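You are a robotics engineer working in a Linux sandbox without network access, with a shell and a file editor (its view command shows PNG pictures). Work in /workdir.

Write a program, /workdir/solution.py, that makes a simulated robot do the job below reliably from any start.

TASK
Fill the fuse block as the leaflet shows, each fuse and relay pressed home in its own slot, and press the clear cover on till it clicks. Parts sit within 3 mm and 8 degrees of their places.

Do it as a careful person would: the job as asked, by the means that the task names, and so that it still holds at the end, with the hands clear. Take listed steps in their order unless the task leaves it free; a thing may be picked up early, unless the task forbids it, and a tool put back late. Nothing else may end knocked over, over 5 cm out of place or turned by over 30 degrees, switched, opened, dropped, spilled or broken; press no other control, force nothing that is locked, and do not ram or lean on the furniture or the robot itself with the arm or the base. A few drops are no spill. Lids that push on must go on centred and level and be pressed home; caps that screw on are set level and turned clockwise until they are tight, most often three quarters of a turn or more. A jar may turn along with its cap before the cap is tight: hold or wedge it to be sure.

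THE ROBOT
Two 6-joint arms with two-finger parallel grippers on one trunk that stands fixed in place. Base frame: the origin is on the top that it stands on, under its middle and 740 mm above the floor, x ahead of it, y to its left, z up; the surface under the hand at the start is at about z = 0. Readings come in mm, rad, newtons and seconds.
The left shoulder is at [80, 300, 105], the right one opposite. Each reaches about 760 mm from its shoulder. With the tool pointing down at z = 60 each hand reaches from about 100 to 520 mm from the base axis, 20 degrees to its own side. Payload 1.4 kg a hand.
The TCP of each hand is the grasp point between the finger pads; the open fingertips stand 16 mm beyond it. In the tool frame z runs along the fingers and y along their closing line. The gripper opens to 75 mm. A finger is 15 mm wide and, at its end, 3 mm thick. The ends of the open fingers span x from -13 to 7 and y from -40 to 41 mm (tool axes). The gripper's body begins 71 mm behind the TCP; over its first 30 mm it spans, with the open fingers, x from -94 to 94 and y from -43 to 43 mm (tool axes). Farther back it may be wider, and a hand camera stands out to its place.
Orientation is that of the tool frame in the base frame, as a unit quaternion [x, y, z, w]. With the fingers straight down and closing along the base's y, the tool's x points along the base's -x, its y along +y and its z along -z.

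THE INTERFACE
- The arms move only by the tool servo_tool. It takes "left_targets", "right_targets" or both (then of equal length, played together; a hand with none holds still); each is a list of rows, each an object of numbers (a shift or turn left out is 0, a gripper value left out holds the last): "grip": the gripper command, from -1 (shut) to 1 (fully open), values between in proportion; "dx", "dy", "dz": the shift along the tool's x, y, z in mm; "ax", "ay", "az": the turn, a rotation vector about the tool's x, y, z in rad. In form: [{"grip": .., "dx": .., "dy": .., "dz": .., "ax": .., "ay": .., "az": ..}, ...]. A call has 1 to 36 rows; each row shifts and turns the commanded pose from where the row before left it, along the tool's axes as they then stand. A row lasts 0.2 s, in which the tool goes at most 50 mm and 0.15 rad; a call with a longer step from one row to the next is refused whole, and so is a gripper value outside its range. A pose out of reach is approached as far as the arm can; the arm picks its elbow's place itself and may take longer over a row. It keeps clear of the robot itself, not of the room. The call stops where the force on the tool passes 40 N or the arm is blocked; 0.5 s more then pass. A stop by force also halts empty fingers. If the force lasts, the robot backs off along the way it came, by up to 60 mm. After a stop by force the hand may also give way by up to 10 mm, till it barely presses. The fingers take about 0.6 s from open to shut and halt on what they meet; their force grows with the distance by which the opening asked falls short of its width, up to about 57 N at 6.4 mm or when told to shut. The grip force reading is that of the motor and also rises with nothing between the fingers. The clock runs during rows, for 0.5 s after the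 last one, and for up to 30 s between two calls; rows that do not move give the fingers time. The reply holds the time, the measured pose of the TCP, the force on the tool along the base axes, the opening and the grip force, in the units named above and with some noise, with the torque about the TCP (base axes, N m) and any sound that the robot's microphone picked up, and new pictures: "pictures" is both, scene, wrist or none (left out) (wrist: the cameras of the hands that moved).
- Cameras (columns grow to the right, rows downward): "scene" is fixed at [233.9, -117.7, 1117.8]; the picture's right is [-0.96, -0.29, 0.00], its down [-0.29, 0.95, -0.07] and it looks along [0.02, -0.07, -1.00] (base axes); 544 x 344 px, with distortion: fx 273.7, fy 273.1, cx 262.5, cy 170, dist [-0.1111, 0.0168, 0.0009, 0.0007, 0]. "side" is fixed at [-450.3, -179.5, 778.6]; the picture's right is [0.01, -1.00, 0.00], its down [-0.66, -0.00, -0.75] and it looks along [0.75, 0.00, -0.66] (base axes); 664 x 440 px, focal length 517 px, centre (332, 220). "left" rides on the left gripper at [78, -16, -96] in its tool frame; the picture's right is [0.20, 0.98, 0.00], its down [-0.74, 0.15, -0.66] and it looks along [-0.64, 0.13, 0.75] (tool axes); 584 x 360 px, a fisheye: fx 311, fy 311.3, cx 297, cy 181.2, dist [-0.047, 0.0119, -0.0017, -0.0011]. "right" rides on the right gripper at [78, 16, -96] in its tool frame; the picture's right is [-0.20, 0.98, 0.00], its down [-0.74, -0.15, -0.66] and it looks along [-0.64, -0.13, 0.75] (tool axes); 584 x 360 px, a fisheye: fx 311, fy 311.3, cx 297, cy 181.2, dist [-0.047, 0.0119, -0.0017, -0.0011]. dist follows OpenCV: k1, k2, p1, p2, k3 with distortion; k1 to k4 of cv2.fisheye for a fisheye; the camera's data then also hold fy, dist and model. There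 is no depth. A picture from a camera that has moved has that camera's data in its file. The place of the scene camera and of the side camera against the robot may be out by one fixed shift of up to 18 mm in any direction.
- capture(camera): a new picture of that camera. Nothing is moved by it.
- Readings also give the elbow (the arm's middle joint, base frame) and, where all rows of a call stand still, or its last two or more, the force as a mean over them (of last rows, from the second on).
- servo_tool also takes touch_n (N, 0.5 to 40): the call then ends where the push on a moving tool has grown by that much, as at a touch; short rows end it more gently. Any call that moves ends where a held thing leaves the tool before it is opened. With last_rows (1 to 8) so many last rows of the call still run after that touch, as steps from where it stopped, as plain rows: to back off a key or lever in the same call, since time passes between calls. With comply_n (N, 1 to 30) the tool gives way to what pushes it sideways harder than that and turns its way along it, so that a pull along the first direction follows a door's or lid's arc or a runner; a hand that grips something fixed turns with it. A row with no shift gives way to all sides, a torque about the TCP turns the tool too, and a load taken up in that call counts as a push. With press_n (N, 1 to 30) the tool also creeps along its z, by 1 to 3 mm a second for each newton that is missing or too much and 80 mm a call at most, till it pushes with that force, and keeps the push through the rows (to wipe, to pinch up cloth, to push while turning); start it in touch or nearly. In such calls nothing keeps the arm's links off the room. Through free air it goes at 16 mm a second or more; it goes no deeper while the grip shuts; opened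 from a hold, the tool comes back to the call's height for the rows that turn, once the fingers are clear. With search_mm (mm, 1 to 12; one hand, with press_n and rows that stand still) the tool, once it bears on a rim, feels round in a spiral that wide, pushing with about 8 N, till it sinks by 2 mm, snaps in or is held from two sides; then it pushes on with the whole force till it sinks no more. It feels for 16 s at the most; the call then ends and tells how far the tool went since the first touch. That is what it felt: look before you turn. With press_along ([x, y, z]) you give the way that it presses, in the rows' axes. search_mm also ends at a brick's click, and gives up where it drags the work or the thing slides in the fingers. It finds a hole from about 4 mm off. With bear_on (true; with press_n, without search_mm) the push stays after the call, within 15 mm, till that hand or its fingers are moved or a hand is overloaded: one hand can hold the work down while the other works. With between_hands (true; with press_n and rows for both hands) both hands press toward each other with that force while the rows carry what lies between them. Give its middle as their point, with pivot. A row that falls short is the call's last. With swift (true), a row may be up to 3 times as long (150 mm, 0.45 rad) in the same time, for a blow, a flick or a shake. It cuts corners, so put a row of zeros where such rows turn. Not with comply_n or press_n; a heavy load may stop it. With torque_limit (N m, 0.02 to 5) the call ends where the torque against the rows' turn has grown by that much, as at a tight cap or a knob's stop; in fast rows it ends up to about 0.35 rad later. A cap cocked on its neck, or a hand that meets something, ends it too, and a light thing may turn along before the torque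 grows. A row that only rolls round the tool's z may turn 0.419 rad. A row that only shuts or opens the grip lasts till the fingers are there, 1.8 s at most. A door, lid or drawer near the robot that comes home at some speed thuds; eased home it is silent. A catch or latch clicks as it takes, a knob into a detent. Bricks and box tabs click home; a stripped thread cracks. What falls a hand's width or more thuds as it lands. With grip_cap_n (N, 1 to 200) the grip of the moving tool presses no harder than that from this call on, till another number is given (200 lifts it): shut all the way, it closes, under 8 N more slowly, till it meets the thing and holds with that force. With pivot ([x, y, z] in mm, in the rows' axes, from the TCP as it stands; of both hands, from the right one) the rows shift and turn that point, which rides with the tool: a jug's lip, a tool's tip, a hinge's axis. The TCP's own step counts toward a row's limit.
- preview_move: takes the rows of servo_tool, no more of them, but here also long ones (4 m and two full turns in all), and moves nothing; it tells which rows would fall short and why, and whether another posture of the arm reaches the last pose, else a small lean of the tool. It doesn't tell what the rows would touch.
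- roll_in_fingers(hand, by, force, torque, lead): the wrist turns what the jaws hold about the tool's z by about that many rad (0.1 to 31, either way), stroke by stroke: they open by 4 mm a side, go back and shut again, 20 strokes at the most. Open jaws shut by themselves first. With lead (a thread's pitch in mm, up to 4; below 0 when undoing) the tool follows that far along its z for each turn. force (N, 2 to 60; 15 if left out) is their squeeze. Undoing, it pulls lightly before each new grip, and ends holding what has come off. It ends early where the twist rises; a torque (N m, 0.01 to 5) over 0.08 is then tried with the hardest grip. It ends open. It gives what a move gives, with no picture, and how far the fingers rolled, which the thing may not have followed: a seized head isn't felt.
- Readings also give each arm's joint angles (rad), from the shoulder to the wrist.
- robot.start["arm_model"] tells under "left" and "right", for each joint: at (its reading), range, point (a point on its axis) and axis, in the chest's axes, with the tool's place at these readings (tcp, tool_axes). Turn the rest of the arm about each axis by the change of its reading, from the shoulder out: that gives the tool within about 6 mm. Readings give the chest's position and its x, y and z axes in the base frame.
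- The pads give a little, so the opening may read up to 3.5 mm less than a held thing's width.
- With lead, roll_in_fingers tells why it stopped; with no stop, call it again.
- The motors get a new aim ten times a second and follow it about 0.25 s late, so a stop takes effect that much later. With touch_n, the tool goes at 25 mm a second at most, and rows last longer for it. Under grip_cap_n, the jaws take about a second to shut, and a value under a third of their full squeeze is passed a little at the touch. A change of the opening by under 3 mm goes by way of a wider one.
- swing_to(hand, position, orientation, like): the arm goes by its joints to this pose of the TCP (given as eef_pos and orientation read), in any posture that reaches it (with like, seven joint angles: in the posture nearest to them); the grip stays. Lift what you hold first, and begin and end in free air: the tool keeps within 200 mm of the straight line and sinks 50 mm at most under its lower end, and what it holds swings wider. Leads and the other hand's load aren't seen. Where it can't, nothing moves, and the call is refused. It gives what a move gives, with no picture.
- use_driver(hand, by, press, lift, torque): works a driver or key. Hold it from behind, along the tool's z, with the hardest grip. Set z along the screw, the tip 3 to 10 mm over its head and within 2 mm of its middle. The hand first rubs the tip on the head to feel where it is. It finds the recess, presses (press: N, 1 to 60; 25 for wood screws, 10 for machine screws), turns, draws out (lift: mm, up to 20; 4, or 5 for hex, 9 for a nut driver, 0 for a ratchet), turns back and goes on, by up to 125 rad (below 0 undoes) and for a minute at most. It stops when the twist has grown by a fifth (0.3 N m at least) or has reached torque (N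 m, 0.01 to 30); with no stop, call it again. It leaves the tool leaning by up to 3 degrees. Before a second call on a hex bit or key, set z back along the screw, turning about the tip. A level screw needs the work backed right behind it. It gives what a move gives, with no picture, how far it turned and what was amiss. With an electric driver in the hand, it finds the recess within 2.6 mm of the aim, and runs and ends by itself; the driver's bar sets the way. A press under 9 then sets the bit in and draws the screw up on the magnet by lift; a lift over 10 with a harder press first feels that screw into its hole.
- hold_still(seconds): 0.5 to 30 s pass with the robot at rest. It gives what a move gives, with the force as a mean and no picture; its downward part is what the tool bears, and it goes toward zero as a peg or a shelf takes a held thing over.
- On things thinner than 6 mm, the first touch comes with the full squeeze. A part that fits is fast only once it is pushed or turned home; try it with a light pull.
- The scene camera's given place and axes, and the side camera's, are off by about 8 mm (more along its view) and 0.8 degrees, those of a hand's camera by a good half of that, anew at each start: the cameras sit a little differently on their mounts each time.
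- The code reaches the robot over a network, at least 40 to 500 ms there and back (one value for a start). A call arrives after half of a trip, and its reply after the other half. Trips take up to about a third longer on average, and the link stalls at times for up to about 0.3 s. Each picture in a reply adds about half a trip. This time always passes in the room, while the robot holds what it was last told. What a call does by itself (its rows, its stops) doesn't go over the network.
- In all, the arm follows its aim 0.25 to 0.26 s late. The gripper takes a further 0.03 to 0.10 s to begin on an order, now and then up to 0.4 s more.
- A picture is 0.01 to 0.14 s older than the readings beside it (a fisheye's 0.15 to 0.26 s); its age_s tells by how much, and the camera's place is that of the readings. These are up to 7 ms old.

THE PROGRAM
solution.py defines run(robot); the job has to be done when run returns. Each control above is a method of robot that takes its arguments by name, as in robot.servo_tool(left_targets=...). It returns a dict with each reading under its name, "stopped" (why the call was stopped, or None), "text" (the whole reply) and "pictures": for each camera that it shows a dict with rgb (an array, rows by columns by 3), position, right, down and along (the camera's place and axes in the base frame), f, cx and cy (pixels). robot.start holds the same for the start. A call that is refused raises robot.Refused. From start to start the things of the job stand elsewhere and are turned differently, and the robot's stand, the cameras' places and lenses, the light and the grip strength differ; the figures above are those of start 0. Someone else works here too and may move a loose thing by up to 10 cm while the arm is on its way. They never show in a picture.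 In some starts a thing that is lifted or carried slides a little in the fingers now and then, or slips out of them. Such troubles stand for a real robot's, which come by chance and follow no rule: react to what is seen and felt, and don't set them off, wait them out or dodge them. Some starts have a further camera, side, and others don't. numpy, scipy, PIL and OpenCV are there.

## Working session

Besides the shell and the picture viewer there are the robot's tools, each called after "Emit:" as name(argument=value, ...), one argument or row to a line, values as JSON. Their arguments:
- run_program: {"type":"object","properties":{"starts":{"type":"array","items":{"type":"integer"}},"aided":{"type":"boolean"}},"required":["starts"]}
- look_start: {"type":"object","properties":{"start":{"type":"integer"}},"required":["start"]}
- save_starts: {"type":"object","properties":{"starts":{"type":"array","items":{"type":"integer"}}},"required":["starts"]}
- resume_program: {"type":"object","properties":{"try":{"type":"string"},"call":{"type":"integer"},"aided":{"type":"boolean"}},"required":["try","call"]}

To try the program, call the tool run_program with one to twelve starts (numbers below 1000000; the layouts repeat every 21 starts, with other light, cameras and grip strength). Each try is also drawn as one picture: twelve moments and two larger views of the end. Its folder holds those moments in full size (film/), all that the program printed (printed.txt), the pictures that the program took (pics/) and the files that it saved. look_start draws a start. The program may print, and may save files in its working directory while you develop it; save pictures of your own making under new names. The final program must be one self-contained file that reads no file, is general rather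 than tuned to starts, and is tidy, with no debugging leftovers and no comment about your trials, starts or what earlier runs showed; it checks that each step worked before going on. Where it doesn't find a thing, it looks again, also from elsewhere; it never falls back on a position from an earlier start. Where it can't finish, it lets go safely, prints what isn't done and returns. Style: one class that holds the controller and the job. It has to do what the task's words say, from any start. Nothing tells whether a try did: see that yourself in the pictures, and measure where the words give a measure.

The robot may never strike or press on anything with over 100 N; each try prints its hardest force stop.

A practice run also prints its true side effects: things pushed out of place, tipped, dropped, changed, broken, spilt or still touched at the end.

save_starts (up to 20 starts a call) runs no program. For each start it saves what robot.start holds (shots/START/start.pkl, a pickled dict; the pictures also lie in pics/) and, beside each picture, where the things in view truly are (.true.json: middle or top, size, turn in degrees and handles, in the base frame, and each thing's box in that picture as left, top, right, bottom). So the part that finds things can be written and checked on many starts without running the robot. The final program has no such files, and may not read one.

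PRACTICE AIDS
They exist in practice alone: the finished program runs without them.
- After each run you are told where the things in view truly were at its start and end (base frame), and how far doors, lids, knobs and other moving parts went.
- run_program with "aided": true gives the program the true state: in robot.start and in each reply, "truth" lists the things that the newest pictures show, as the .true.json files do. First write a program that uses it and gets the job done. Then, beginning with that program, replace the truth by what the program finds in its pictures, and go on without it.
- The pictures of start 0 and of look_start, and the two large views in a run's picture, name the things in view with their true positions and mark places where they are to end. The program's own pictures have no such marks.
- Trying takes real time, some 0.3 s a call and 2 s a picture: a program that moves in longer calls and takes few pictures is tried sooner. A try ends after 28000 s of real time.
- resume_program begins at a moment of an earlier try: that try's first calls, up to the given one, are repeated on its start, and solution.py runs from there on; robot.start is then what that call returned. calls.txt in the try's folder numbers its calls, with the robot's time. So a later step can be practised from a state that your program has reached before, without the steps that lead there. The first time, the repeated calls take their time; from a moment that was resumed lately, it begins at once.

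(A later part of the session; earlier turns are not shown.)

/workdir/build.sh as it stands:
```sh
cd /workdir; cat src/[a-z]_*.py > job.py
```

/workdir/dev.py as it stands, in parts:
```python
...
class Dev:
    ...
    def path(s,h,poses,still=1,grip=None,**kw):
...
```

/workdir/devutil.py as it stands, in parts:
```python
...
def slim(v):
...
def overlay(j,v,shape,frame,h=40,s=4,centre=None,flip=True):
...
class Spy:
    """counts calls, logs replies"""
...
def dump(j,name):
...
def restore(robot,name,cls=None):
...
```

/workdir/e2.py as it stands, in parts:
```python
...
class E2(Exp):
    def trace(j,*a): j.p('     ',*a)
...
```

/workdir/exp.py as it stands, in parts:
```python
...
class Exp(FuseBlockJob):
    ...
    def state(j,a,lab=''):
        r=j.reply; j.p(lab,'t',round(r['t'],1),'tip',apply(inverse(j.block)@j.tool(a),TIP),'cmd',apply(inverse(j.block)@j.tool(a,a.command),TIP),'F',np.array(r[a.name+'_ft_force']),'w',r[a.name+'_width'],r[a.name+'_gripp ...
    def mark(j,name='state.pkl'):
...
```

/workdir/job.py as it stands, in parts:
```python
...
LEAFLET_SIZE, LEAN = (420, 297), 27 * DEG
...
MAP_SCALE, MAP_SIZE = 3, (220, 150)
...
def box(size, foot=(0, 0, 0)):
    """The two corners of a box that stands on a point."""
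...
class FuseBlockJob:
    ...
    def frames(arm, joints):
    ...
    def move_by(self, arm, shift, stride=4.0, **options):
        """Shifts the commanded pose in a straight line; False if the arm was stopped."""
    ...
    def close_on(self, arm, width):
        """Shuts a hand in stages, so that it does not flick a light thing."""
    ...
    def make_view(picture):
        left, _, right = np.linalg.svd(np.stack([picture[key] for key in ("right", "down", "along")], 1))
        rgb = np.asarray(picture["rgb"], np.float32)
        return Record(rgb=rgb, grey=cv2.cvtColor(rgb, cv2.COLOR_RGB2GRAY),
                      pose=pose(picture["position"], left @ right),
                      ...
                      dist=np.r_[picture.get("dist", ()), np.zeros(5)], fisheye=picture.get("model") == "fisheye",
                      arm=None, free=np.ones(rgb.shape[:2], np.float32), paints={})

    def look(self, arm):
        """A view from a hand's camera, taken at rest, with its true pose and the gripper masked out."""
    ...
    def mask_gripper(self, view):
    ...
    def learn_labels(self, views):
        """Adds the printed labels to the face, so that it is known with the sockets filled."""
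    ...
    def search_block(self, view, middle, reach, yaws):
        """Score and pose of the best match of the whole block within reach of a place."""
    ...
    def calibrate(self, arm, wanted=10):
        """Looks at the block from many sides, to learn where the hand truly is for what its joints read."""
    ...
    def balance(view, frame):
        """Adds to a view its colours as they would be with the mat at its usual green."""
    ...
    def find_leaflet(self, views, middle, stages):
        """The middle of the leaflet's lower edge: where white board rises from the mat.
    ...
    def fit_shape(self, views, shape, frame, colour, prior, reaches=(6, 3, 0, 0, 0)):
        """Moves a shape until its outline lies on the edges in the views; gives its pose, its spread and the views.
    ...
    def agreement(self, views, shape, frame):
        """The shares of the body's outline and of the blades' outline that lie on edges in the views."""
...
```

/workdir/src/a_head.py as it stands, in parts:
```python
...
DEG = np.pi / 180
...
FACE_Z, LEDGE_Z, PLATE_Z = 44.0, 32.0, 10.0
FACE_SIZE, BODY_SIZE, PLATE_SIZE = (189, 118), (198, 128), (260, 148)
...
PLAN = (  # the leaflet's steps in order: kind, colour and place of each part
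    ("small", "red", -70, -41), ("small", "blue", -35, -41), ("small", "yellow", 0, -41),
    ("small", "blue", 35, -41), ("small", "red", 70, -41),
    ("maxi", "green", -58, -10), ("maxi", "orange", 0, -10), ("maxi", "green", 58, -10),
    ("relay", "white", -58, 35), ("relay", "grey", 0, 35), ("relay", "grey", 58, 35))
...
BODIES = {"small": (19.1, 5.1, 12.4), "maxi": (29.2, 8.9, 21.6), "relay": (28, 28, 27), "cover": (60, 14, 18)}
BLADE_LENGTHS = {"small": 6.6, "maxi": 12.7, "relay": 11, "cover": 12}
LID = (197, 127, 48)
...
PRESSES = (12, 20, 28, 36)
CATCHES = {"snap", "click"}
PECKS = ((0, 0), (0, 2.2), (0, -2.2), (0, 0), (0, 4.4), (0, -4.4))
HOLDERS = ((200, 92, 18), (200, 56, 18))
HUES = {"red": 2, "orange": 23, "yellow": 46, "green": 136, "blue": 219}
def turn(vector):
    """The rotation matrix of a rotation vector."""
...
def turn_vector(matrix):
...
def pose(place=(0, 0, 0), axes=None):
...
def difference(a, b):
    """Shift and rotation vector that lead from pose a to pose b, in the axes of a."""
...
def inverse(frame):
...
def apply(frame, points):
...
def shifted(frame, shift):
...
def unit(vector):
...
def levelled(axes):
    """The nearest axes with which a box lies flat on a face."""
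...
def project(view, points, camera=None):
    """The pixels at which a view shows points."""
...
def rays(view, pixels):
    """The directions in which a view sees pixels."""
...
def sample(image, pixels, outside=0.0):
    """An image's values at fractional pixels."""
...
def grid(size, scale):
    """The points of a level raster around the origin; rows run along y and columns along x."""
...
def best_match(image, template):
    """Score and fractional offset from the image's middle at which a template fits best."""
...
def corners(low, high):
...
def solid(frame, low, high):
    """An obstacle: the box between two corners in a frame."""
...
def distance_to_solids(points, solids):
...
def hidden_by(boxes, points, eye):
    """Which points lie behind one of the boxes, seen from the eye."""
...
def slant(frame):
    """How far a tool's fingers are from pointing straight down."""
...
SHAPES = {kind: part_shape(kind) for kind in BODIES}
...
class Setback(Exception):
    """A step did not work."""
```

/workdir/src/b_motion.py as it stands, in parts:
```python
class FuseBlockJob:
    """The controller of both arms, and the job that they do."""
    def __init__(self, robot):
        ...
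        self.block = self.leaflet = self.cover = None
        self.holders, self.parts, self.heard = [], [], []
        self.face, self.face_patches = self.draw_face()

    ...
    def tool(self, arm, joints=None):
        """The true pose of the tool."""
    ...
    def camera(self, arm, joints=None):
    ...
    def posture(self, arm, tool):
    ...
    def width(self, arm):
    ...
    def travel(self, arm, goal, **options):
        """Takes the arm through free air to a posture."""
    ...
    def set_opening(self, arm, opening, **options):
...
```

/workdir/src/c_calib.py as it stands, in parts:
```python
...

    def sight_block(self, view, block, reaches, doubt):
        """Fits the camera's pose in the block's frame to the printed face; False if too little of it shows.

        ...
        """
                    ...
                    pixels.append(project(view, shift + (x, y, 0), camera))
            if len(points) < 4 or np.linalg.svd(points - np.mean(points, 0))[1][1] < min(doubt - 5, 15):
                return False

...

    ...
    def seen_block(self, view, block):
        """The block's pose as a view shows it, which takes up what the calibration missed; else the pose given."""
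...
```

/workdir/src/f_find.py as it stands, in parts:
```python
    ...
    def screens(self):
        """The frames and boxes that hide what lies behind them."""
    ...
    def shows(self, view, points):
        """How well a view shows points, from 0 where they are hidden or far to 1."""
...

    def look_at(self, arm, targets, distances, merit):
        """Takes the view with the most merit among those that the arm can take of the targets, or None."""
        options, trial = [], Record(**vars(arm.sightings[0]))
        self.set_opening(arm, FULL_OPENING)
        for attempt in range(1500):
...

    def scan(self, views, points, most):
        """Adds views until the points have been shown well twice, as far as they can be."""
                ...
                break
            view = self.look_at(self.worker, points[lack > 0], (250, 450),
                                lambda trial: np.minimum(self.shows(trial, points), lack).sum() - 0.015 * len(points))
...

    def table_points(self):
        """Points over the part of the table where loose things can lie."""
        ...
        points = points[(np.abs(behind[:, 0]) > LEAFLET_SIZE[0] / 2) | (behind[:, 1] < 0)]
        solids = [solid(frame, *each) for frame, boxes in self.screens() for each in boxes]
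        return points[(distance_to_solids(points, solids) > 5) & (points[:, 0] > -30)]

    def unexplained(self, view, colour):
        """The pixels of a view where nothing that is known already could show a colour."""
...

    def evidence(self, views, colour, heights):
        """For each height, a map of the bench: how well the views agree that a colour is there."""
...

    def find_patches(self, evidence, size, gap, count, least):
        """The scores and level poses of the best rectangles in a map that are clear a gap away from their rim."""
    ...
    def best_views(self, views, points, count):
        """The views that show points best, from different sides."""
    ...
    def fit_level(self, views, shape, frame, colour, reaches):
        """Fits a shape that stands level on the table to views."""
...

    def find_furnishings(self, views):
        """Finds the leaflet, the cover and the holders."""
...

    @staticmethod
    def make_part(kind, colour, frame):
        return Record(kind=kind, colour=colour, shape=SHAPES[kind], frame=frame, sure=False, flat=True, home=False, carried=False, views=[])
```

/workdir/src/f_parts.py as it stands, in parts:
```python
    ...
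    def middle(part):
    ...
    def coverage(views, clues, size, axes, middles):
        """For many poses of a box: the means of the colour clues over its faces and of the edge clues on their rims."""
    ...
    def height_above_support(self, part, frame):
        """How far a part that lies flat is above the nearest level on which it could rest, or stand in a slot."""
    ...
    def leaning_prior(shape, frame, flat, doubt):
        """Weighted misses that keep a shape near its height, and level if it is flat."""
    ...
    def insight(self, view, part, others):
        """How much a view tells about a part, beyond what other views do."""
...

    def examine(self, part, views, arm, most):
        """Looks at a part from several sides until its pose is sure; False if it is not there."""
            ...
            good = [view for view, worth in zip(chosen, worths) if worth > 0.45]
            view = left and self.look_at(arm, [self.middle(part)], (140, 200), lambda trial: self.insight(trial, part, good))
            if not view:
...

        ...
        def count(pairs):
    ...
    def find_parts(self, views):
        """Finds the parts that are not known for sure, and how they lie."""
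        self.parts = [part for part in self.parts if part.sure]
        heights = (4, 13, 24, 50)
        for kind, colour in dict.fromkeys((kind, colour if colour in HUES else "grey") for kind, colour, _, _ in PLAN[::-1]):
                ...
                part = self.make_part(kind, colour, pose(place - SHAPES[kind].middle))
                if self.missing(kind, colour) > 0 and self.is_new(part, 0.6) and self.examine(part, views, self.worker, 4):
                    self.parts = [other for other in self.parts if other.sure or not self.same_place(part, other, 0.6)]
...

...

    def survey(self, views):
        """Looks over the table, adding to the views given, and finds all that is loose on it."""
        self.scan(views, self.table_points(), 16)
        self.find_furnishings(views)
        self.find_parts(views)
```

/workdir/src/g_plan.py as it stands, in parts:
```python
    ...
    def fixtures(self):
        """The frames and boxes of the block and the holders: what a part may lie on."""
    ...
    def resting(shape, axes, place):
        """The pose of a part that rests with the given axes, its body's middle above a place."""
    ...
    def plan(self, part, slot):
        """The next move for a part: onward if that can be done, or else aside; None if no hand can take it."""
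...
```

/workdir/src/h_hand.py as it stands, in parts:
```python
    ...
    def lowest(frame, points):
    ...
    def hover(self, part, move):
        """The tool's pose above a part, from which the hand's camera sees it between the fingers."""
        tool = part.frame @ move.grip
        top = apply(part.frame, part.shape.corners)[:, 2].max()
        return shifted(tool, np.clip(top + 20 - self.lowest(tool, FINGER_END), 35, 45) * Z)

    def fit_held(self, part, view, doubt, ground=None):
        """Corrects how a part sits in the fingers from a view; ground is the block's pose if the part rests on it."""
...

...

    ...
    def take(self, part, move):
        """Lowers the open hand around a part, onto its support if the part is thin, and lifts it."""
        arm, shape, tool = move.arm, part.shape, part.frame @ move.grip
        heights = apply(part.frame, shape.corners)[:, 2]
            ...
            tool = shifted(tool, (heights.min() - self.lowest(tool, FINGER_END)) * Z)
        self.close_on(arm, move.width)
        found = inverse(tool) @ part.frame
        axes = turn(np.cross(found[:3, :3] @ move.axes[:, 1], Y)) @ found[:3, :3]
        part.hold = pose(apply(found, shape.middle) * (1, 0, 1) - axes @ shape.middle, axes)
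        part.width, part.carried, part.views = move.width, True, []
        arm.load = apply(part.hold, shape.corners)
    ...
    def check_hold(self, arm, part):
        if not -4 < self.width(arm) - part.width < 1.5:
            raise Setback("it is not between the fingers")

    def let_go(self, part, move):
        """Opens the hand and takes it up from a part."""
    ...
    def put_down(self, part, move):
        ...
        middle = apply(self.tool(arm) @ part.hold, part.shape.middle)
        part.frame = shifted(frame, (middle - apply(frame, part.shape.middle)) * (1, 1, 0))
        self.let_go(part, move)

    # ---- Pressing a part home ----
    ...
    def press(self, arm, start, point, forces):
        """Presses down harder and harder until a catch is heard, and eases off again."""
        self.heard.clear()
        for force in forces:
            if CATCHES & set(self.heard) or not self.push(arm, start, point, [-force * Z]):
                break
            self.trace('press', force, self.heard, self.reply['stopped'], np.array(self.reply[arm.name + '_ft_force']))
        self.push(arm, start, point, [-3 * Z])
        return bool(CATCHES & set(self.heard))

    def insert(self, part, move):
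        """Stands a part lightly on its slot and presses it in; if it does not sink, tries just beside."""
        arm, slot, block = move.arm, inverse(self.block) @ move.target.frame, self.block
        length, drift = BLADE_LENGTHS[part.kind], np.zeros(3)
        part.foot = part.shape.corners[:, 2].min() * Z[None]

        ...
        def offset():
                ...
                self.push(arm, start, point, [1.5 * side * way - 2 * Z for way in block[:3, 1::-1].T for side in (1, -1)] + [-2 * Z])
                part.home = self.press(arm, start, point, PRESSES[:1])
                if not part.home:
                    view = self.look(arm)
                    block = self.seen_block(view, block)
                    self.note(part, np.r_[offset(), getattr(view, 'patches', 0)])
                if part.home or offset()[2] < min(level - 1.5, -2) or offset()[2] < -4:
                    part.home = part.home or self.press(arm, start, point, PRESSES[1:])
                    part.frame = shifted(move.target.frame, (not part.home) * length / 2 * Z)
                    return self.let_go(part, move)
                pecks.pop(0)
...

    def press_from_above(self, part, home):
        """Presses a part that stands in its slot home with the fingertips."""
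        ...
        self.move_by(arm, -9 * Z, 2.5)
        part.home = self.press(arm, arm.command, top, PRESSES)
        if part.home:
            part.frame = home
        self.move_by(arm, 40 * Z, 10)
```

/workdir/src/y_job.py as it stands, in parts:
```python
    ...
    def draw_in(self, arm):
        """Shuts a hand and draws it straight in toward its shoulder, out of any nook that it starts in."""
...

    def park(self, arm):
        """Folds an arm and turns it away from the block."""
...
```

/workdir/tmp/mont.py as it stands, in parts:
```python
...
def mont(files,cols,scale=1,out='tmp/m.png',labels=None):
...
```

```bash
cd /workdir; cat > tmp/sub.py <<'E'
def sub(p,old,new):
    p='/workdir/src/'+p; s=open(p).read(); assert s.count(old)==1,(p,s.count(old),old); open(p,'w').write(s.replace(old,new))
def between(p,a,b,new):
    p='/workdir/src/'+p; s=open(p).read(); i=s.index(a); k=s.index(b,i) if b else len(s); open(p,'w').write(s[:i]+new+s[k:])
E
python3 - <<'E'
import sys; sys.path.insert(0,'tmp')
from sub import *
sub('b_motion.py','''        self.holders, self.parts, self.heard = [], [], []
''','''        self.holders, self.parts, self.latched = [], [], False
        self.slots = [Record(kind=kind, colour=colour, place=pose((x, y, 0)), part=None, tries=0) for kind, colour, x, y in PLAN]
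        self.slots.append(Record(kind="cover", colour="black", place=pose((LEDGE_Z + LID[2] - FACE_Z) * Z), part=None, tries=0))
''')
sub('b_motion.py','''        self.heard += re.findall(r"\\w+", " ".join(re.findall(r"heard:(.*)", reply["text"])))
''','''        for sound in re.findall(r"\\w+", " ".join(re.findall(r"heard:(.*)", reply["text"]))):
            self.latched = LATCH_SOUNDS.get(sound, self.latched)
''')
sub('a_head.py','CATCHES = {"snap", "click"}','LATCH_SOUNDS = {"snap": True, "click": True, "pop": False}\nMOST_TRIES = 12')
sub('h_hand.py','''        self.heard.clear()
        for force in forces:
            if CATCHES & set(self.heard) or not self.push''','''        for force in forces:
            if self.latched or not self.push''')
sub('h_hand.py',"force, self.heard, self","force, self.latched, self")
sub('h_hand.py','''        return bool(CATCHES & set(self.heard))
''','''        return self.latched
''')
sub('h_hand.py','''        tool = part.frame @ move.grip
        top''','''        tool = part.frame @ move.pick
        top''')
sub('h_hand.py','move.arm, part.shape, part.frame @ move.grip','move.arm, part.shape, part.frame @ move.pick')
sub('h_hand.py','part.width, part.carried, part.views = move.width, True, []','part.width, part.carried = move.width, True')
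sub('h_hand.py','''    def fit_held(self''','''    def confirm(self, part, view):
        """Corrects a part's place from a view; it stays sure only if it is seen to lie as thought."""
        part.sure, shape, thought = False, part.shape, part.frame
        clues, shifts = [self.clues(view, part)], grid((24, 24), 1).reshape(-1, 3)
        colour, edges, _ = self.coverage([view], clues, shape.size, np.resize(thought[:3, :3], (len(shifts), 3, 3)),
                                         self.middle(part) + shifts)
        start = shifted(thought, shifts[np.argmax(colour + (0.3 if part.colour in HUES else 1.5) * edges)])
        part.frame = self.fit_shape([view], shape, start, part.colour, self.leaning_prior(shape, start, part.flat, 0.2),
                                    (3, 0, 0, 0) if part.colour in HUES else (0,) * 4)[0]
        fill, edges = self.fill([view], clues, part), self.agreement([view], shape, part.frame)[0]
        part.sure = fill > 0.3 and edges > 0.45 and np.linalg.norm(difference(thought, part.frame)[3:]) < 15 * DEG
        self.trace('confirm', part.sure, fill, edges, difference(thought, part.frame) * (1, 1, 1, 57, 57, 57))
        if not part.sure:
            part.frame = thought

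    def approach(self, part, move):
        """Takes the open hand over a part and makes sure that it still lies there."""
        self.set_opening(move.arm, move.opening)
        self.travel(move.arm, self.posture(move.arm, self.hover(part, move)), still=1)
        self.confirm(part, self.look(move.arm))
        if not part.sure:
            raise Setback("it does not lie as thought")

    def fit_held(self''')
sub('h_hand.py','''        part.frame = shifted(frame, (middle - apply(frame, part.shape.middle)) * (1, 1, 0))
        self.let_go(part, move)
''','''        part.frame = self.resting(part.shape, levelled(frame[:3, :3]), np.r_[middle[:2], self.lowest(frame, part.shape.corners)])
        part.sure, part.flat = part.flat and part.colour in HUES and abs(frame[2, 1]) > 0.999, True
        self.let_go(part, move)
''')
sub('h_hand.py','''        length, drift = BLADE_LENGTHS[part.kind], np.zeros(3)
''','''        length, drift, self.latched = BLADE_LENGTHS[part.kind], np.zeros(3), False
''')
sub('h_hand.py','''                part.home = self.press(arm, start, point, PRESSES[:1])
                if not part.home:
''','''                if not self.press(arm, start, point, PRESSES[:1]):
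''')
sub('h_hand.py','''                if part.home or offset()[2] < min(level - 1.5, -2) or offset()[2] < -4:
                    part.home = part.home or self.press(arm, start, point, PRESSES[1:])
                    part.frame = shifted(move.target.frame, (not part.home) * length / 2 * Z)
                    return''','''                if self.latched or offset()[2] < min(level - 1.5, -2) or offset()[2] < -4:
                    self.press(arm, start, point, PRESSES[1:])
                    part.frame, part.flat = shifted(move.target.frame, length / 2 * Z), True
                    return''')
sub('h_hand.py','def press_from_above(self, part, home):','def press_from_above(self, part):')
sub('h_hand.py','''        part.home = self.press(arm, arm.command, top, PRESSES)
        if part.home:
            part.frame = home
''','''        self.press(arm, arm.command, top, PRESSES)
''')
# find
sub('f_find.py','view = self.look_at(self.worker, points[lack > 0]','view = self.look_at(points[lack > 0]')
sub('f_find.py','''    def look_at(self, arm, targets, distances, merit):
        """Takes the view with the most merit among those that the arm can take of the targets, or None."""
        options, trial = [], Record(**vars(arm.sightings[0]))
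''','''    def look_at(self, targets, distances, merit):
        """Takes the view with the most merit among those that the busy arm can take of the targets, or None."""
        arm = self.busy
        options, trial = [], Record(**vars(arm.sightings[0]))
''')
sub('f_find.py','''        solids = [solid(frame, *each) for frame, boxes in self.screens() for each in boxes]
''','''        points[(np.abs(apply(inverse(self.block), points)[:, :2]) < np.array(BODY_SIZE) / 2).all(1), 2] += FACE_Z
        solids = [solid(frame, *each) for frame, boxes in self.screens() for each in boxes]
''')
between('f_find.py','    def find_furnishings','        pale = ','''    def find_cover(self, views):
        """Finds the cover by its handle, on the table or on the block."""
        floors = (0, LEDGE_Z + 4)
        if self.cover:
            self.cover.sure = False
        maps = self.evidence(views, "black", [floor + LID[2] + 12 for floor in floors])
        found = [(score, shifted(frame, (floor + LID[2]) * Z)) for floor, level in zip(floors, maps)
                 for score, frame in self.find_patches(level, BODIES["cover"][:2], 8, 1, 0.4)
                 if not floor or np.linalg.norm((frame - self.block)[:2, 3]) < 40]
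        self.cover = None
        if found:
            frame = max(found, key=lambda option: option[0])[1]
            chosen = self.best_views(views, frame[None, :3, 3] + 22 * Z, 2)
            self.cover = self.make_part("cover", "black", self.fit_level(chosen, SHAPES["cover"], frame, "black", (8, 5, 3, 0, 0)))
            self.cover.sure = True

    def find_furnishings(self, views):
        """Finds the leaflet and the holders."""
        self.leaflet = self.find_leaflet(views, self.leaflet, [((160, 130), 8, range(-8, 9, 2)), ((24, 24), 3, np.arange(-2, 2.1, 0.5))])
        self.holders = []
''')
sub('f_find.py','sure=False, flat=True, home=False, carried=False, views=[])','sure=False, flat=True, home=False, carried=False,\n                      failures=0)')
sub('f_parts.py','def examine(self, part, views, arm, most):','def examine(self, part, views, most=4):')
sub('f_parts.py','self.look_at(arm, [self.middle(part)]','self.look_at([self.middle(part)]')
sub('f_parts.py','self.examine(part, views, self.worker, 4)','self.examine(part, views)')
sub('f_parts.py','''        self.parts = [part for part in self.parts if part.sure]
''','')
between('f_parts.py','    def survey',None,'''    def survey(self, views):
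        """Looks over the table, adding to the views given, and finds all that is loose on it."""
        self.scan(views, self.table_points(), 16)
        self.parts = [part for part in self.parts if part.sure]
        if not self.cover:
            self.find_cover(views)
        if len(self.holders) < len(HOLDERS):
            self.find_furnishings(views)
        self.find_parts(views)

    def find_again(self, part):
        """Looks for a part that may have moved: where it was, and then around there."""
        views, place, points = [], self.middle(part), self.table_points()
        self.use(min(self.arms, key=lambda arm: np.linalg.norm(place - arm.base) + 200 * (arm is self.helper)))
        if part is self.cover or not self.examine(part, views):
            self.parts = [other for other in self.parts if other is not part]
            self.scan(views, points[np.linalg.norm(points - place, axis=1) < 170], 5)
            if part is self.cover:
                self.find_cover(views)
            self.find_parts(views)

''')
between('y_job.py','    def park',None,'''    def use(self, arm):
        """Gives the table to one arm, with the other one parked; an arm is calibrated when it is first used."""
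        if arm is not self.busy:
            self.travel(self.busy, self.busy.parked)
            self.busy = arm
        if not arm.calibrated:
            self.calibrate(arm)

    def get_bearings(self):
        """Finds the block and the leaflet, and calibrates the arm that is nearer to the block."""
        view = self.make_view(self.reply["pictures"]["scene"])
        _, self.block = self.search_block(view, np.array([300.0, 0]), 480, np.arange(0, 360, 5) * DEG)
        self.balance(view, self.block)
        self.leaflet = self.find_leaflet([view], self.block @ pose((0, 270, -FACE_Z)),
                                         [((500, 340), 8, range(-24, 25, 2)), ((24, 24), 4, range(-2, 3))])
        behind = inverse(self.block) @ self.leaflet
        self.worker, self.helper = sorted(self.arms, key=lambda arm: np.linalg.norm(self.block[:3, 3] - arm.base))
        self.busy = self.helper
        self.draw_in(self.helper)
        self.use(self.worker)
        self.leaflet = self.block @ behind
        self.learn_labels(self.worker.sightings)
        for view in self.worker.sightings:
            view.pose = self.camera(self.worker, view.joints)
            self.mask_gripper(view)

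    def choose_part(self, slot, last):
        """The loose part that is best for a slot; if none is known, both arms look over the table in turn."""
        for arm in (self.worker, self.helper, self.worker, None):
            parts = [part for part in self.parts + [self.cover] if part and part.kind == slot.kind and not part.home]
            fitting = [part for part in parts if part.colour == slot.colour]
            if fitting or arm is None:
                return min(fitting, default=None,
                           key=lambda part: (part.failures // 3, not part.sure, part is not last, -round(part.frame[2, 2])))
            for part in parts:
                part.sure = False
            self.use(arm)
            self.survey([])

    def choose_move(self, part, slot):
        """The part to move next and its move: the one given, or else a neighbour that is in its way."""
        others = [other for other in self.parts + [self.cover] if other and other is not part and not other.home]
        gaps = [distance_to_solids(self.middle(part)[None], [solid(other.frame, *each) for each in other.shape.boxes])[0]
                for other in others]
        for chosen in [part] + [others[index] for index in np.argsort(gaps) if gaps[index] < 70]:
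            move = self.plan(chosen, slot.place if chosen is part else None)
            if move and not move.arm.calibrated:
                self.use(move.arm)
                return self.choose_move(part, slot)
            if move:
                return chosen, move
        part.sure = False
        raise Setback("no hand can take it")

    def make_move(self, part, move):
        """Takes a part and puts it down, or presses it home."""
        self.use(move.arm)
        self.approach(part, move)
        part.sure = False
        self.take(part, move)
        if not move.target.home:
            return self.put_down(part, move)
        self.insert(part, move)
        if not self.latched:
            self.press_from_above(part)
        if not self.latched:
            raise Setback("it does not click home")
        part.frame, part.home, part.sure = move.target.frame, True, True

    def recover(self, part, move):
        """Frees the hand after a setback; what it still holds goes back to where it came from."""
        arm = move.arm
        if part.carried and self.width(arm) > 2.5:
            try:
                self.put_down(part, Record(arm=arm, target=Record(frame=move.source), release=move.opening))
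            except Setback:
                pass
        if part.carried:
            frame = self.tool(arm) @ part.hold
            part.frame = shifted(frame, -self.height_above_support(part, frame) * Z)
            self.let_go(part, move)
        part.sure = False

    def work_on(self, slot, last):
        """Makes one move toward filling a slot; gives the part that it was made with."""
        part = move = None
        try:
            part = self.choose_part(slot, last)
            if part is None:
                slot.tries = MOST_TRIES
                raise Setback("it is nowhere to be seen")
            part, move = self.choose_move(part, slot)
            self.make_move(part, move)
            slot.part = part if part.home else None
        except Setback as setback:
            print("%s %s: %s" % (slot.colour, slot.kind, setback))
            if move:
                part.failures += 1
                self.recover(part, move)
        if part and not part.sure:
            self.find_again(part)
        return part

    def check_slots(self):
        """Looks whether each part is still in its slot."""
        views = []
        for slot in filter(lambda slot: slot.part, self.slots):
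            part = slot.part
            if max([self.insight(view, part, []) for view in views], default=0) < 0.35:
                views += filter(None, [self.look_at([self.middle(part)], (170, 230), lambda trial: sum(
                    min(self.insight(trial, other, []), 0.5) * (5 if other is part else 1) for other in self.parts))])
            view = max(views, key=lambda view: self.insight(view, part, []))
            self.confirm(part, view)
            part.home = part.sure and np.linalg.norm((part.frame - self.block @ slot.place)[:2, 3]) < 5
            self.trace('check', part.home)

    def fill_block(self):
        """Goes through the leaflet's steps in order; within a step, the slots nearest to the arm come first."""
        last = None
        while True:
            empty = [slot for slot in self.slots if not slot.part]
            step = [slot for slot in empty if slot.kind == empty[0].kind and slot.tries < MOST_TRIES]
            if not step:
                return
            slot = min(step, key=lambda slot: (slot.tries // 6, np.linalg.norm((self.block @ slot.place)[:3, 3] - self.worker.base)))
            slot.tries += 1
            if slot.kind == "cover" and slot.tries == 1:
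                self.check_slots()
            try:
                last = self.work_on(slot, last)
            except Setback as setback:
                print(setback)

    def run(self):
        try:
            self.get_bearings()
            self.survey(list(self.worker.sightings))
            self.fill_block()
            self.travel(self.busy, self.busy.parked)
        except Setback as setback:
            print("Stopped:", setback)
        missing = ["%s %s" % (slot.colour, slot.kind) for slot in self.slots if not slot.part]
        print("Not done: " + ", ".join(missing) if missing else "All parts are home and the cover is on.")


def run(robot):
    FuseBlockJob(robot).run()
''')
E
sh build.sh; python3 -c "import job"; grep -n "views=\[\]\|\.views" src/*.py
```

```text
(no output)
```

```bash
cd /workdir; python3 - <<'E'
import sys; sys.path.insert(0,'tmp')
from sub import *
between('f_find.py','    def unexplained','    def evidence','''    @staticmethod
    def covered(view, things):
        """The pixels of a view that look onto any of the things, each being a frame with boxes."""
        size, eye = np.array(view.grey.shape[::-1]), view.pose[:3, 3]
        ways = rays(view, grid(size, 1 / 3)[..., :2] + (size - 1) / 2)
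        hits = np.zeros(ways.shape[:2], np.float32)
        for frame, boxes in things:
            local, boxes = inverse(frame), np.array(boxes)
            sight, reach = apply(frame, boxes.mean((0, 1))) - eye, np.linalg.norm(np.ptp(boxes, axis=(0, 1)))
            near = np.linalg.norm(np.cross(ways, sight), axis=-1) < reach
            hits[near] += hidden_by(boxes, apply(local, eye + 1500 * ways[near]), apply(local, eye))
        return cv2.resize(hits, size) > 0.1

    def unexplained(self, view, colour):
        """The pixels of a view where nothing that is known already could show a colour."""
        known = self.covered(view, self.screens()[-1:] + [(part.frame, part.shape.boxes + ((-1.5,) * 3, (1.5,) * 3))
                                                          for part in self.parts + [self.cover] if part and part.sure])
        if colour in HUES:
            return view.free * ~known
        things = self.screens() + [(frame, [each + ((-2, -2, 0), (2, 2, 1))]) for frame, each in self.fixtures()]
        things += [(pose(), [box((76, 206, 8), arm.base * (1, 1, 0)) for arm in self.arms] + [box((110, 110, 60))]),
                   (self.frames(view.arm, view.joints)[1], [box((110, 110, 340), -40 * Z)]),
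                   (self.leaflet, [box((LEAFLET_SIZE[0], 180, 6), 90 * Y)])]
        pale = cv2.morphologyEx(np.uint8(view.colours.min(-1) > 80), cv2.MORPH_OPEN, np.ones((7, 7), np.uint8)) > 0
        on_block = pale & self.covered(view, self.screens()[:1])
        return view.free * ~known * (on_block | ~self.covered(view, things))

''')
between('f_find.py','    def find_cover','    def find_furnishings','''    def find_cover(self, views):
        """Finds the cover by its handle."""
        self.cover = None
        for _, frame in self.find_patches(self.evidence(views, "black", [LID[2] + 12])[0], BODIES["cover"][:2], 8, 1, 0.4):
            frame = self.fit_level(self.best_views(views, frame[None, :3, 3] + 70 * Z, 2), SHAPES["cover"],
                                   shifted(frame, LID[2] * Z), "black", (8, 5, 3, 0, 0))
            self.cover = self.make_part("cover", "black", frame)
            self.cover.sure = True

''')
sub('h_hand.py','''        self.close_on(arm, move.width)
''','''        self.close_on(arm, move.width)
        if not -4 < self.width(arm) - move.width < 1.5:
            self.set_opening(arm, move.opening)
            raise Setback("the fingers did not close on it squarely")
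''')
sub('h_hand.py','''        part.width, part.carried = move.width, True
        arm.load = apply(part.hold, shape.corners)
        self.check_hold(arm, part)
''','''        part.width, part.carried, arm.load = self.width(arm), True, apply(part.hold, shape.corners)
''')
sub('h_hand.py','''        if not -4 < self.width(arm) - part.width < 1.5:
''','''        if abs(self.width(arm) - part.width) > 2:
''')
between('y_job.py','    def recover','    def work_on','''    def recover(self, part, move):
        """Frees the hand after a setback; what it still holds goes back to where it came from."""
        arm, part.sure, part.width = move.arm, False, self.width(move.arm)
        if self.tool(arm)[2, 3] < FACE_Z + 45:
            self.move_by(arm, 40 * Z, 10)
        if part.carried and part.width > 2.5:
            try:
                self.put_down(part, Record(arm=arm, target=Record(frame=move.source), release=move.opening))
            except Setback:
                pass
        if part.carried:
            frame = self.tool(arm) @ part.hold
            part.frame = shifted(frame, -self.height_above_support(part, frame) * Z)
            self.let_go(part, move)
        part.sure = False

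''')
between('y_job.py','    def check_slots','    def fill_block','''    def check_slots(self):
        """Looks over the block; a slot that can be seen is empty, and its part is lost."""
        face = apply(self.block, [slot.place[:3, 3] for slot in self.slots[:-1]])
        view = self.look_at([self.block[:3, 3]], (190, 240), lambda trial: (
            self.shows(trial, face).min() * unit(trial.pose[:3, 3] - self.block[:3, 3])[2] ** 4))
        camera = view and inverse(self.seen_block(view, self.block)) @ view.pose
        for slot, patch in zip(self.slots[:-1], self.face_patches) if view else ():
            self.trace('check', self.match_patch(view, camera, patch, 2)[0])
            if self.match_patch(view, camera, patch, 2)[0] > 0.8:
                self.parts = [part for part in self.parts if part is not slot.part]
                slot.part = None

''')
sub('y_job.py','''            slot.tries += 1
            if slot.kind == "cover" and slot.tries == 1:
                self.check_slots()
            try:
                last = self.work_on(slot, last)
''','''            slot.tries += 1
            try:
                last = self.work_on(slot, last)
                if slot.kind != "cover" and all(each.part for each in self.slots[:-1]):
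                    self.check_slots()
''')
between('c_calib.py','    def sight_block','            if len(points) < 4','''    def match_patch(self, view, camera, patch, reach):
        """How well a patch of the face shows near its place, for a camera's pose in the block's frame, and its pixel."""
        middle = np.r_[patch[:2], 0]
        points = grid(patch[2:], MAP_SCALE) + middle
        template = sample(self.face, (points[..., :2] + np.array(MAP_SIZE) / 2) * MAP_SCALE - 0.5)
        window = grid((np.array(template.shape[::-1]) + 2 * round(reach * MAP_SCALE)) / MAP_SCALE, MAP_SCALE)
        score, offset = best_match(sample(view.grey, project(view, window + middle, camera)), template)
        shift = np.r_[offset / MAP_SCALE, 0]
        free = sample(view.free, project(view, points[::3, ::3] + shift, camera)).min() > 0.5
        return score * free, project(view, middle + shift, camera)

    def sight_block(self, view, block, reaches, doubt):
        """Fits the camera's pose in the block's frame to the printed face; False if too little of it shows.

        doubt tells by how many mm the camera may be from where it is thought to be.
        """
        camera = thought = inverse(block) @ view.pose
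        usual = doubt * np.repeat((1, 0.005), 3)
        for reach in reaches:
            points, pixels = [], []
            for patch in self.face_patches:
                score, pixel = self.match_patch(view, camera, patch, reach)
                if score > 0.7:
                    points.append((*patch[:2], 0))
                    pixels.append(pixel)
''')
E
sh build.sh; cat > dev3.py <<'E'
import sys; sys.path.insert(0,'/workdir')
from devutil import *
from mont import mont
import traceback
def short(x):
    if isinstance(x,(float,np.floating)): return '%.2f'%x
    return str(x)
class Dev(FuseBlockJob):
    """the job, with a log"""
    def begin(j):
        j.out=open('out.txt','w'); j.log=[]; j.ims=[]; j.labs=[]; j.cur=None
    def p(j,*a): print(*map(short,a),file=j.out,flush=True)
    def trace(j,*a): j.p('     ',*a)
    def note(j,part,what): j.p('      note',what,j.latched,j.tr(part))
    def tr(j,part):
        c=j.middle(part) if not part.carried else apply(j.tool(j.busy)@part.hold,part.shape.middle)
        T=[t for t in j.reply.get('truth',[]) if t['name'].startswith(part.colour) and part.kind.replace('relay','cube') in t['name'] or part.kind=='cover' and 'cover' in t['name']]
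        if not T: return ''
        S=part.shape; f=part.frame if not part.carried else j.tool(j.busy)@part.hold; c=apply(f,(S.corners.min(0)+S.corners.max(0))/2)
        t=min(T,key=lambda t: np.linalg.norm(c-t['centre'])); return 'T-me %s yaw %s tilt %s (me %.0f)'%((t['centre']-c).round(1),t['yaw'],t['tilt'],np.arccos(np.clip(f[2,2],-1,1))/DEG)
    def take_reply(j,arm,reply,path=()):
        super().take_reply(arm,reply,path)
        extra=[l for l in reply['text'].split('\n') if l and not l.startswith(('left_','right_','t:','chest','right joints','left joints','left ','right '))]
        extra=[l for l in extra if not l.startswith(('picture','truth'))]
        if reply['stopped'] or extra: j.p('      !',j.robot.n,round(reply['t']),reply['stopped'],str(extra)[:200],'w',j.width(arm))
    def keep(j,what,part,view,frame,**kw):
        j.log.append(dict(what=what,kind=part.kind,colour=part.colour,frame=frame,view=slim(view),t=j.reply['t'],n=j.robot.n,truth=j.reply.get('truth'),block=j.block,**kw))
        j.ims.append(overlay(j,view,part.shape,frame,*({'cover':(180,0.6)}.get(part.kind,(72,1.5))))); j.labs.append('%d %s'%(j.robot.n,what))
    def confirm(j,part,view):
        f=part.frame; super().confirm(part,view); j.keep('hover',part,view,part.frame,thought=f,flat=part.flat); j.p('      ',j.tr(part))
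    def fit_held(j,part,view,doubt,ground=None):
        h0=part.hold; super().fit_held(part,view,doubt,ground); S=part.shape; f=j.tool(view.arm,view.joints)@part.hold
        j.p('      held',ground is not None,getattr(view,'patches',0),'moved',apply(part.hold,S.middle)-apply(h0,S.middle),turn_vector(part.hold[:3,:3]@h0[:3,:3].T)/DEG,np.array(j.agreement([view],S,f)),'w',j.width(view.arm),j.tr(part))
        j.keep('held',part,view,f,hold0=h0,hold=part.hold,ground=ground,tool=j.tool(view.arm,view.joints))
    def make_move(j,p,m):
        j.p('MOVE n',j.robot.n,'t',round(j.reply['t']),p.colour,p.kind,'at',apply(inverse(j.block),j.middle(p)).round(),m.arm.name,'askew'*(m.pick is not m.grip),'xyz'[np.abs(m.axes[:,1]).argmax()],round(slant(p.frame@m.pick)/DEG),round(slant(m.target.frame@m.grip)/DEG),'open',m.opening,m.release,'HOME' if m.target.home else 'to',apply(inverse(j.block),m.target.frame[:3,3]).round())
        super().make_move(p,m)
        if p.home: j.p('   HOME',round(j.reply['t']))
    def recover(j,p,m):
        j.p('RECOVER',j.robot.n,sys.exc_info()[1],'w',j.width(m.arm),p.carried); super().recover(p,m)
    def find_again(j,p):
        j.p('FIND AGAIN',j.robot.n,p.colour,p.kind); super().find_again(p); j.listing()
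    def listing(j):
        j.p('   parts',' '.join('%s%s%s%s%s'%(p.kind[0],p.colour[0],apply(inverse(j.block),j.middle(p))[:2].round().astype(int).tolist(),'' if p.sure else '?','' if p.frame[2,2]>.99 else '/%d'%round(np.arccos(np.clip(p.frame[2,2],-1,1))/DEG)) for p in j.parts+[j.cover] if p and not p.home))
    def survey(j,views):
        j.p('SURVEY',j.robot.n,round(j.reply['t'])); super().survey(views); j.listing()
    def resolve(j,part,views):
        r=super().resolve(part,views); j.log.append(dict(what='resolve',kind=part.kind,colour=part.colour,frame=part.frame,views=[slim(v) for v in views],n=j.robot.n,sure=part.sure,truth=j.reply.get('truth'),block=j.block)); return r
    def work_on(j,slot,last):
        j.checkpoint(); return super().work_on(slot,last)
    def checkpoint(j):
        keep={k:vars(j).pop(k) for k in ('out','ims','labs','log')}; s=[a.sightings for a in j.arms]
        for a in j.arms: a.sightings=[copy.copy(v) for v in a.sightings[:1]]
        try: dump(j,'state_%d.pkl'%j.robot.n)
        finally:
            vars(j).update(keep)
            for a,x in zip(j.arms,s): a.sightings=x
    def finish(j):
        arms=[copy.copy(x) for x in j.arms]
        for x in arms: x.sightings=[]
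        pickle.dump(dict(log=j.log,arms=arms,block=j.block,leaflet=j.leaflet,face=j.face,patches=j.face_patches,parts=j.parts,cover=j.cover,holders=j.holders),open('log.pkl','wb'))
        for k in range(0,len(j.ims),35): mont(j.ims[k:k+35],7,1,'m%d.png'%(k//35),j.labs[k:k+35])
        j.p('END',round(j.reply['t']),j.robot.n,'cpu',round(time.process_time()),time.strftime('%H:%M:%S'))
def whole(robot):
    j=Dev(Spy(robot)); j.begin(); j.p('start',time.strftime('%H:%M:%S'))
    try: j.run()
    except Exception: j.p(traceback.format_exc()); print('crashed')
    j.finish()
def resumed(robot,state):
    j=restore(robot,state,Dev); j.begin(); j.reply=robot.start
    try: j.fill_block(); j.travel(j.busy,j.busy.parked)
    except Exception: j.p(traceback.format_exc()); print('crashed')
    j.finish()
E
cat > solution.py <<'E'
import sys; sys.path.insert(0,'/workdir')
from dev3 import whole as run
E
python3 -c "import dev3"; cd tmp; python3 t_plan2.py 13 15
```

```text
13 sr:x5/5 sb:x15/15 sy:x0/0 sb:x0/0 sr:x0/0 mg:x35/55 mo:x10/10F,x45/45 mg:x15/15F,x45/45 rw:x20/20 rg:x0/0 rg:x0/0 cb:y65/65 4
15 sr:x0/0 sb:x0/0 -- sb:x0/0 sr:x20/20F,x40/50 mg:x10/10F,x40/50 mo:x12/10F,x40/50 mg:x35/55 rw:x0/0 rg:y35/35 rg:y5/5T,x0/0 cb:y60/60 4
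```

Emit:
run_program(
  starts=[10],
  aided=true,
)

```text
start 10: the program ran to its end; ended at 139 s after 53 calls; force stops 0; side effects: none; picture: runs/033_start10/film.png
truly, at the start (base frame, mm): red small fuse middle [175.0, 104.0, 10.0], turned -43.0 degrees; blue small fuse middle [375.0, -5.0, 10.0], turned -67.0 degrees; yellow small fuse middle [156.0, -106.0, 10.0], turned -125.0 degrees; blue small fuse middle [93.0, -99.0, 10.0], turned -39.0 degrees; red small fuse middle [283.0, 1.0, 10.0], turned 143.0 degrees; green maxi fuse middle [387.0, -65.0, 5.0], turned -149.0 degrees; orange maxi fuse middle [264.0, -371.0, 5.0], turned -163.0 degrees; green maxi fuse middle [111.0, -51.0, 5.0], turned 40.0 degrees; white cube relay middle [281.0, -301.0, 19.0], turned 118.0 degrees; grey cube relay middle [574.0, -218.0, 19.0], turned -126.0 degrees; grey cube relay middle [417.0, -430.0, 19.0], turned -123.0 degrees; clear fuse cover middle [645.0, -380.0, 33.0], turned 131.0 degrees; relay holder middle [534.0, -442.0, 9.0], turned -45.0 degrees; leaflet middle [564.0, -21.0, 133.0], turned -45.0 degrees; fuse holder middle [180.0, -32.0, 9.0], turned -45.0 degrees
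truly, at the end (base frame, mm): red small fuse middle [175.0, 104.0, 10.0], turned -43.0 degrees; blue small fuse middle [375.0, -5.0, 10.0], turned -67.0 degrees; yellow small fuse middle [156.0, -106.0, 10.0], turned -125.0 degrees; blue small fuse middle [93.0, -99.0, 10.0], turned -39.0 degrees; red small fuse middle [283.0, 1.0, 10.0], turned 143.0 degrees; green maxi fuse middle [387.0, -65.0, 5.0], turned -149.0 degrees; orange maxi fuse middle [264.0, -371.0, 5.0], turned -163.0 degrees; green maxi fuse middle [111.0, -51.0, 5.0], turned 40.0 degrees; white cube relay middle [281.0, -301.0, 19.0], turned 118.0 degrees; grey cube relay middle [574.0, -218.0, 19.0], turned -126.0 degrees; grey cube relay middle [417.0, -430.0, 19.0], turned -123.0 degrees; clear fuse cover middle [645.0, -380.0, 33.0], turned 131.0 degrees; relay holder middle [534.0, -442.0, 9.0], turned -45.0 degrees; leaflet middle [564.0, -21.0, 133.0], turned -45.0 degrees; fuse holder middle [180.0, -32.0, 9.0], turned -45.0 degrees
crashed
```

```bash
cd /workdir; cut -c1-200 runs/033_start10/out.txt | tail -40
```

```text
start 19:52:12
SURVEY 25 73
      scan 0.48
      scan 0.36
      scan 0.27
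      scan 0.20
      scan 0.16
      scan 0.12
      scan 0.08
      scan 0.06
      scan 0.05
Traceback (most recent call last):
  File "/workdir/dev3.py", line 66, in whole
    try: j.run()
         ~~~~~^^
  File "/workdir/job.py", line 1954, in run
    self.survey(list(self.worker.sightings))
    ~~~~~~~~~~~^^^^^^^^^^^^^^^^^^^^^^^^^^^^^
  File "/workdir/dev3.py", line 46, in survey
    j.p('SURVEY',j.robot.n,round(j.reply['t'])); super().survey(views); j.listing()
                                                 ~~~~~~~~~~~~~~^^^^^^^
  File "/workdir/job.py", line 1420, in survey
    self.find_cover(views)
    ~~~~~~~~~~~~~~~^^^^^^^
  File "/workdir/job.py", line 1175, in find_cover
    for _, frame in self.find_patches(self.evidence(views, "black", [LID[2] + 12])[0], BODIES["cover"][:2], 8, 1, 0.4):
                                      ~~~~~~~~~~~~~^^^^^^^^^^^^^^^^^^^^^^^^^^^^^^^
  File "/workdir/job.py", line 1128, in evidence
    if height not in view.maps:
                     ^^^^^^^^^
AttributeError: 'types.SimpleNamespace' object has no attribute 'maps'

END 139 53 cpu 9 19:55:35
```

```bash
cd /workdir; sed -i 's/np.float32), paints={})/np.float32), paints={}, maps={})/' src/c_calib.py; cat > tmp/lint.py <<'E'
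import ast,sys,builtins,re
src=open(sys.argv[1]).read(); tree=ast.parse(src)
top={n.name for n in tree.body if isinstance(n,(ast.FunctionDef,ast.ClassDef))}
for n in tree.body:
    if isinstance(n,ast.Assign): top|={x.id for t in n.targets for x in ast.walk(t) if isinstance(x,ast.Name)}
    if isinstance(n,(ast.Import,ast.ImportFrom)): top|={(a.asname or a.name).split('.')[0] for a in n.names}
cls=[n for n in tree.body if isinstance(n,ast.ClassDef) and n.name=='FuseBlockJob'][0]
meth={n.name:n for n in cls.body if isinstance(n,ast.FunctionDef)}
stored={n.attr for n in ast.walk(tree) if isinstance(n,ast.Attribute) and isinstance(n.ctx,ast.Store)}|{k.arg for n in ast.walk(tree) if isinstance(n,ast.Call) for k in n.keywords}
for f in list(meth.values())+[n for n in tree.body if isinstance(n,ast.FunctionDef)]:
    loc={n.id for n in ast.walk(f) if isinstance(n,ast.Name) and isinstance(n.ctx,ast.Store)}|{n.arg for n in ast.walk(f) if isinstance(n,ast.arg)}|{n.name for n in ast.walk(f) if isinstance(n,(ast.FunctionDef,ast.ExceptHandler))}
    used={n.id for n in ast.walk(f) if isinstance(n,ast.Name) and isinstance(n.ctx,ast.Load)}
    for u in used-loc-top-set(dir(builtins)): print('undefined',u,'in',f.name)
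    for u in loc-used-{'_','self',f.name,None}: print('unused local',u,'in',f.name)
    for n in ast.walk(f):
        if isinstance(n,ast.Attribute) and isinstance(n.value,ast.Name) and n.value.id=='self' and n.attr not in meth and n.attr not in stored and n.attr not in('trace','note'): print('no self.',n.attr,f.name)
        if isinstance(n,ast.Call) and isinstance(n.func,ast.Attribute) and isinstance(n.func.value,ast.Name) and n.func.value.id=='self' and n.func.attr in meth and not any(isinstance(a,ast.Starred) for a in n.args):
            m=meth[n.func.attr]; k=len(m.args.args)-(not m.decorator_list); g=len(n.args)+sum(x.arg in [a.arg for a in m.args.args] for x in n.keywords)
            if not k-len(m.args.defaults)<=g<=k: print('args',n.func.attr,'in',f.name)
for name in list(meth)+list(top):
    if len(re.findall(r'\b'+name+r'\b',src))<2 and name!='__init__': print('unused',name)
for n in ast.walk(tree):
    if isinstance(n,ast.Attribute) and isinstance(n.value,ast.Name) and n.value.id in('part','move','arm','view','slot','other','grip','shape','target','stage') and n.attr not in stored and n.attr not in('T',): print('attr',n.value.id,n.attr)
E
sh build.sh; python3 tmp/lint.py job.py
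```

```text
unused on_level
```

Emit:
run_program(
  starts=[10],
  aided=true,
)

```text
start 10: the program ran to its end; ended at 2210 s after 1041 calls; force stops 0; side effects: none; picture: runs/034_start10/film.png
truly, at the start (base frame, mm): red small fuse middle [175.0, 104.0, 10.0], turned -43.0 degrees; blue small fuse middle [375.0, -5.0, 10.0], turned -67.0 degrees; yellow small fuse middle [156.0, -106.0, 10.0], turned -125.0 degrees; blue small fuse middle [93.0, -99.0, 10.0], turned -39.0 degrees; red small fuse middle [283.0, 1.0, 10.0], turned 143.0 degrees; green maxi fuse middle [387.0, -65.0, 5.0], turned -149.0 degrees; orange maxi fuse middle [264.0, -371.0, 5.0], turned -163.0 degrees; green maxi fuse middle [111.0, -51.0, 5.0], turned 40.0 degrees; white cube relay middle [281.0, -301.0, 19.0], turned 118.0 degrees; grey cube relay middle [574.0, -218.0, 19.0], turned -126.0 degrees; grey cube relay middle [417.0, -430.0, 19.0], turned -123.0 degrees; clear fuse cover middle [645.0, -380.0, 33.0], turned 131.0 degrees; relay holder middle [534.0, -442.0, 9.0], turned -45.0 degrees; leaflet middle [564.0, -21.0, 133.0], turned -45.0 degrees; fuse holder middle [180.0, -32.0, 9.0], turned -45.0 degrees
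truly, at the end (base frame, mm): red small fuse middle [396.0, -298.0, 47.0], turned -45.0 degrees; blue small fuse middle [321.0, -223.0, 47.0], turned 135.0 degrees; yellow small fuse middle [346.0, -248.0, 47.0], turned 135.0 degrees; blue small fuse middle [371.0, -273.0, 47.0], turned -45.0 degrees; red small fuse middle [296.0, -199.0, 47.0], turned 135.0 degrees; green maxi fuse middle [327.0, -185.0, 48.0], turned 135.0 degrees; orange maxi fuse middle [368.0, -226.0, 48.0], turned 135.0 degrees; green maxi fuse middle [409.0, -268.0, 48.0], turned 135.0 degrees; white cube relay middle [359.0, -153.0, 52.0], turned -45.0 degrees; grey cube relay middle [440.0, -236.0, 52.0], turned -45.0 degrees; grey cube relay middle [400.0, -194.0, 52.0], turned -45.0 degrees; clear fuse cover middle [375.0, -219.0, 66.0], turned 135.0 degrees
green maxi: it does not lie as thought
grey relay: a pose is out of reach
a pose is out of reach
All parts are home and the cover is on.
```

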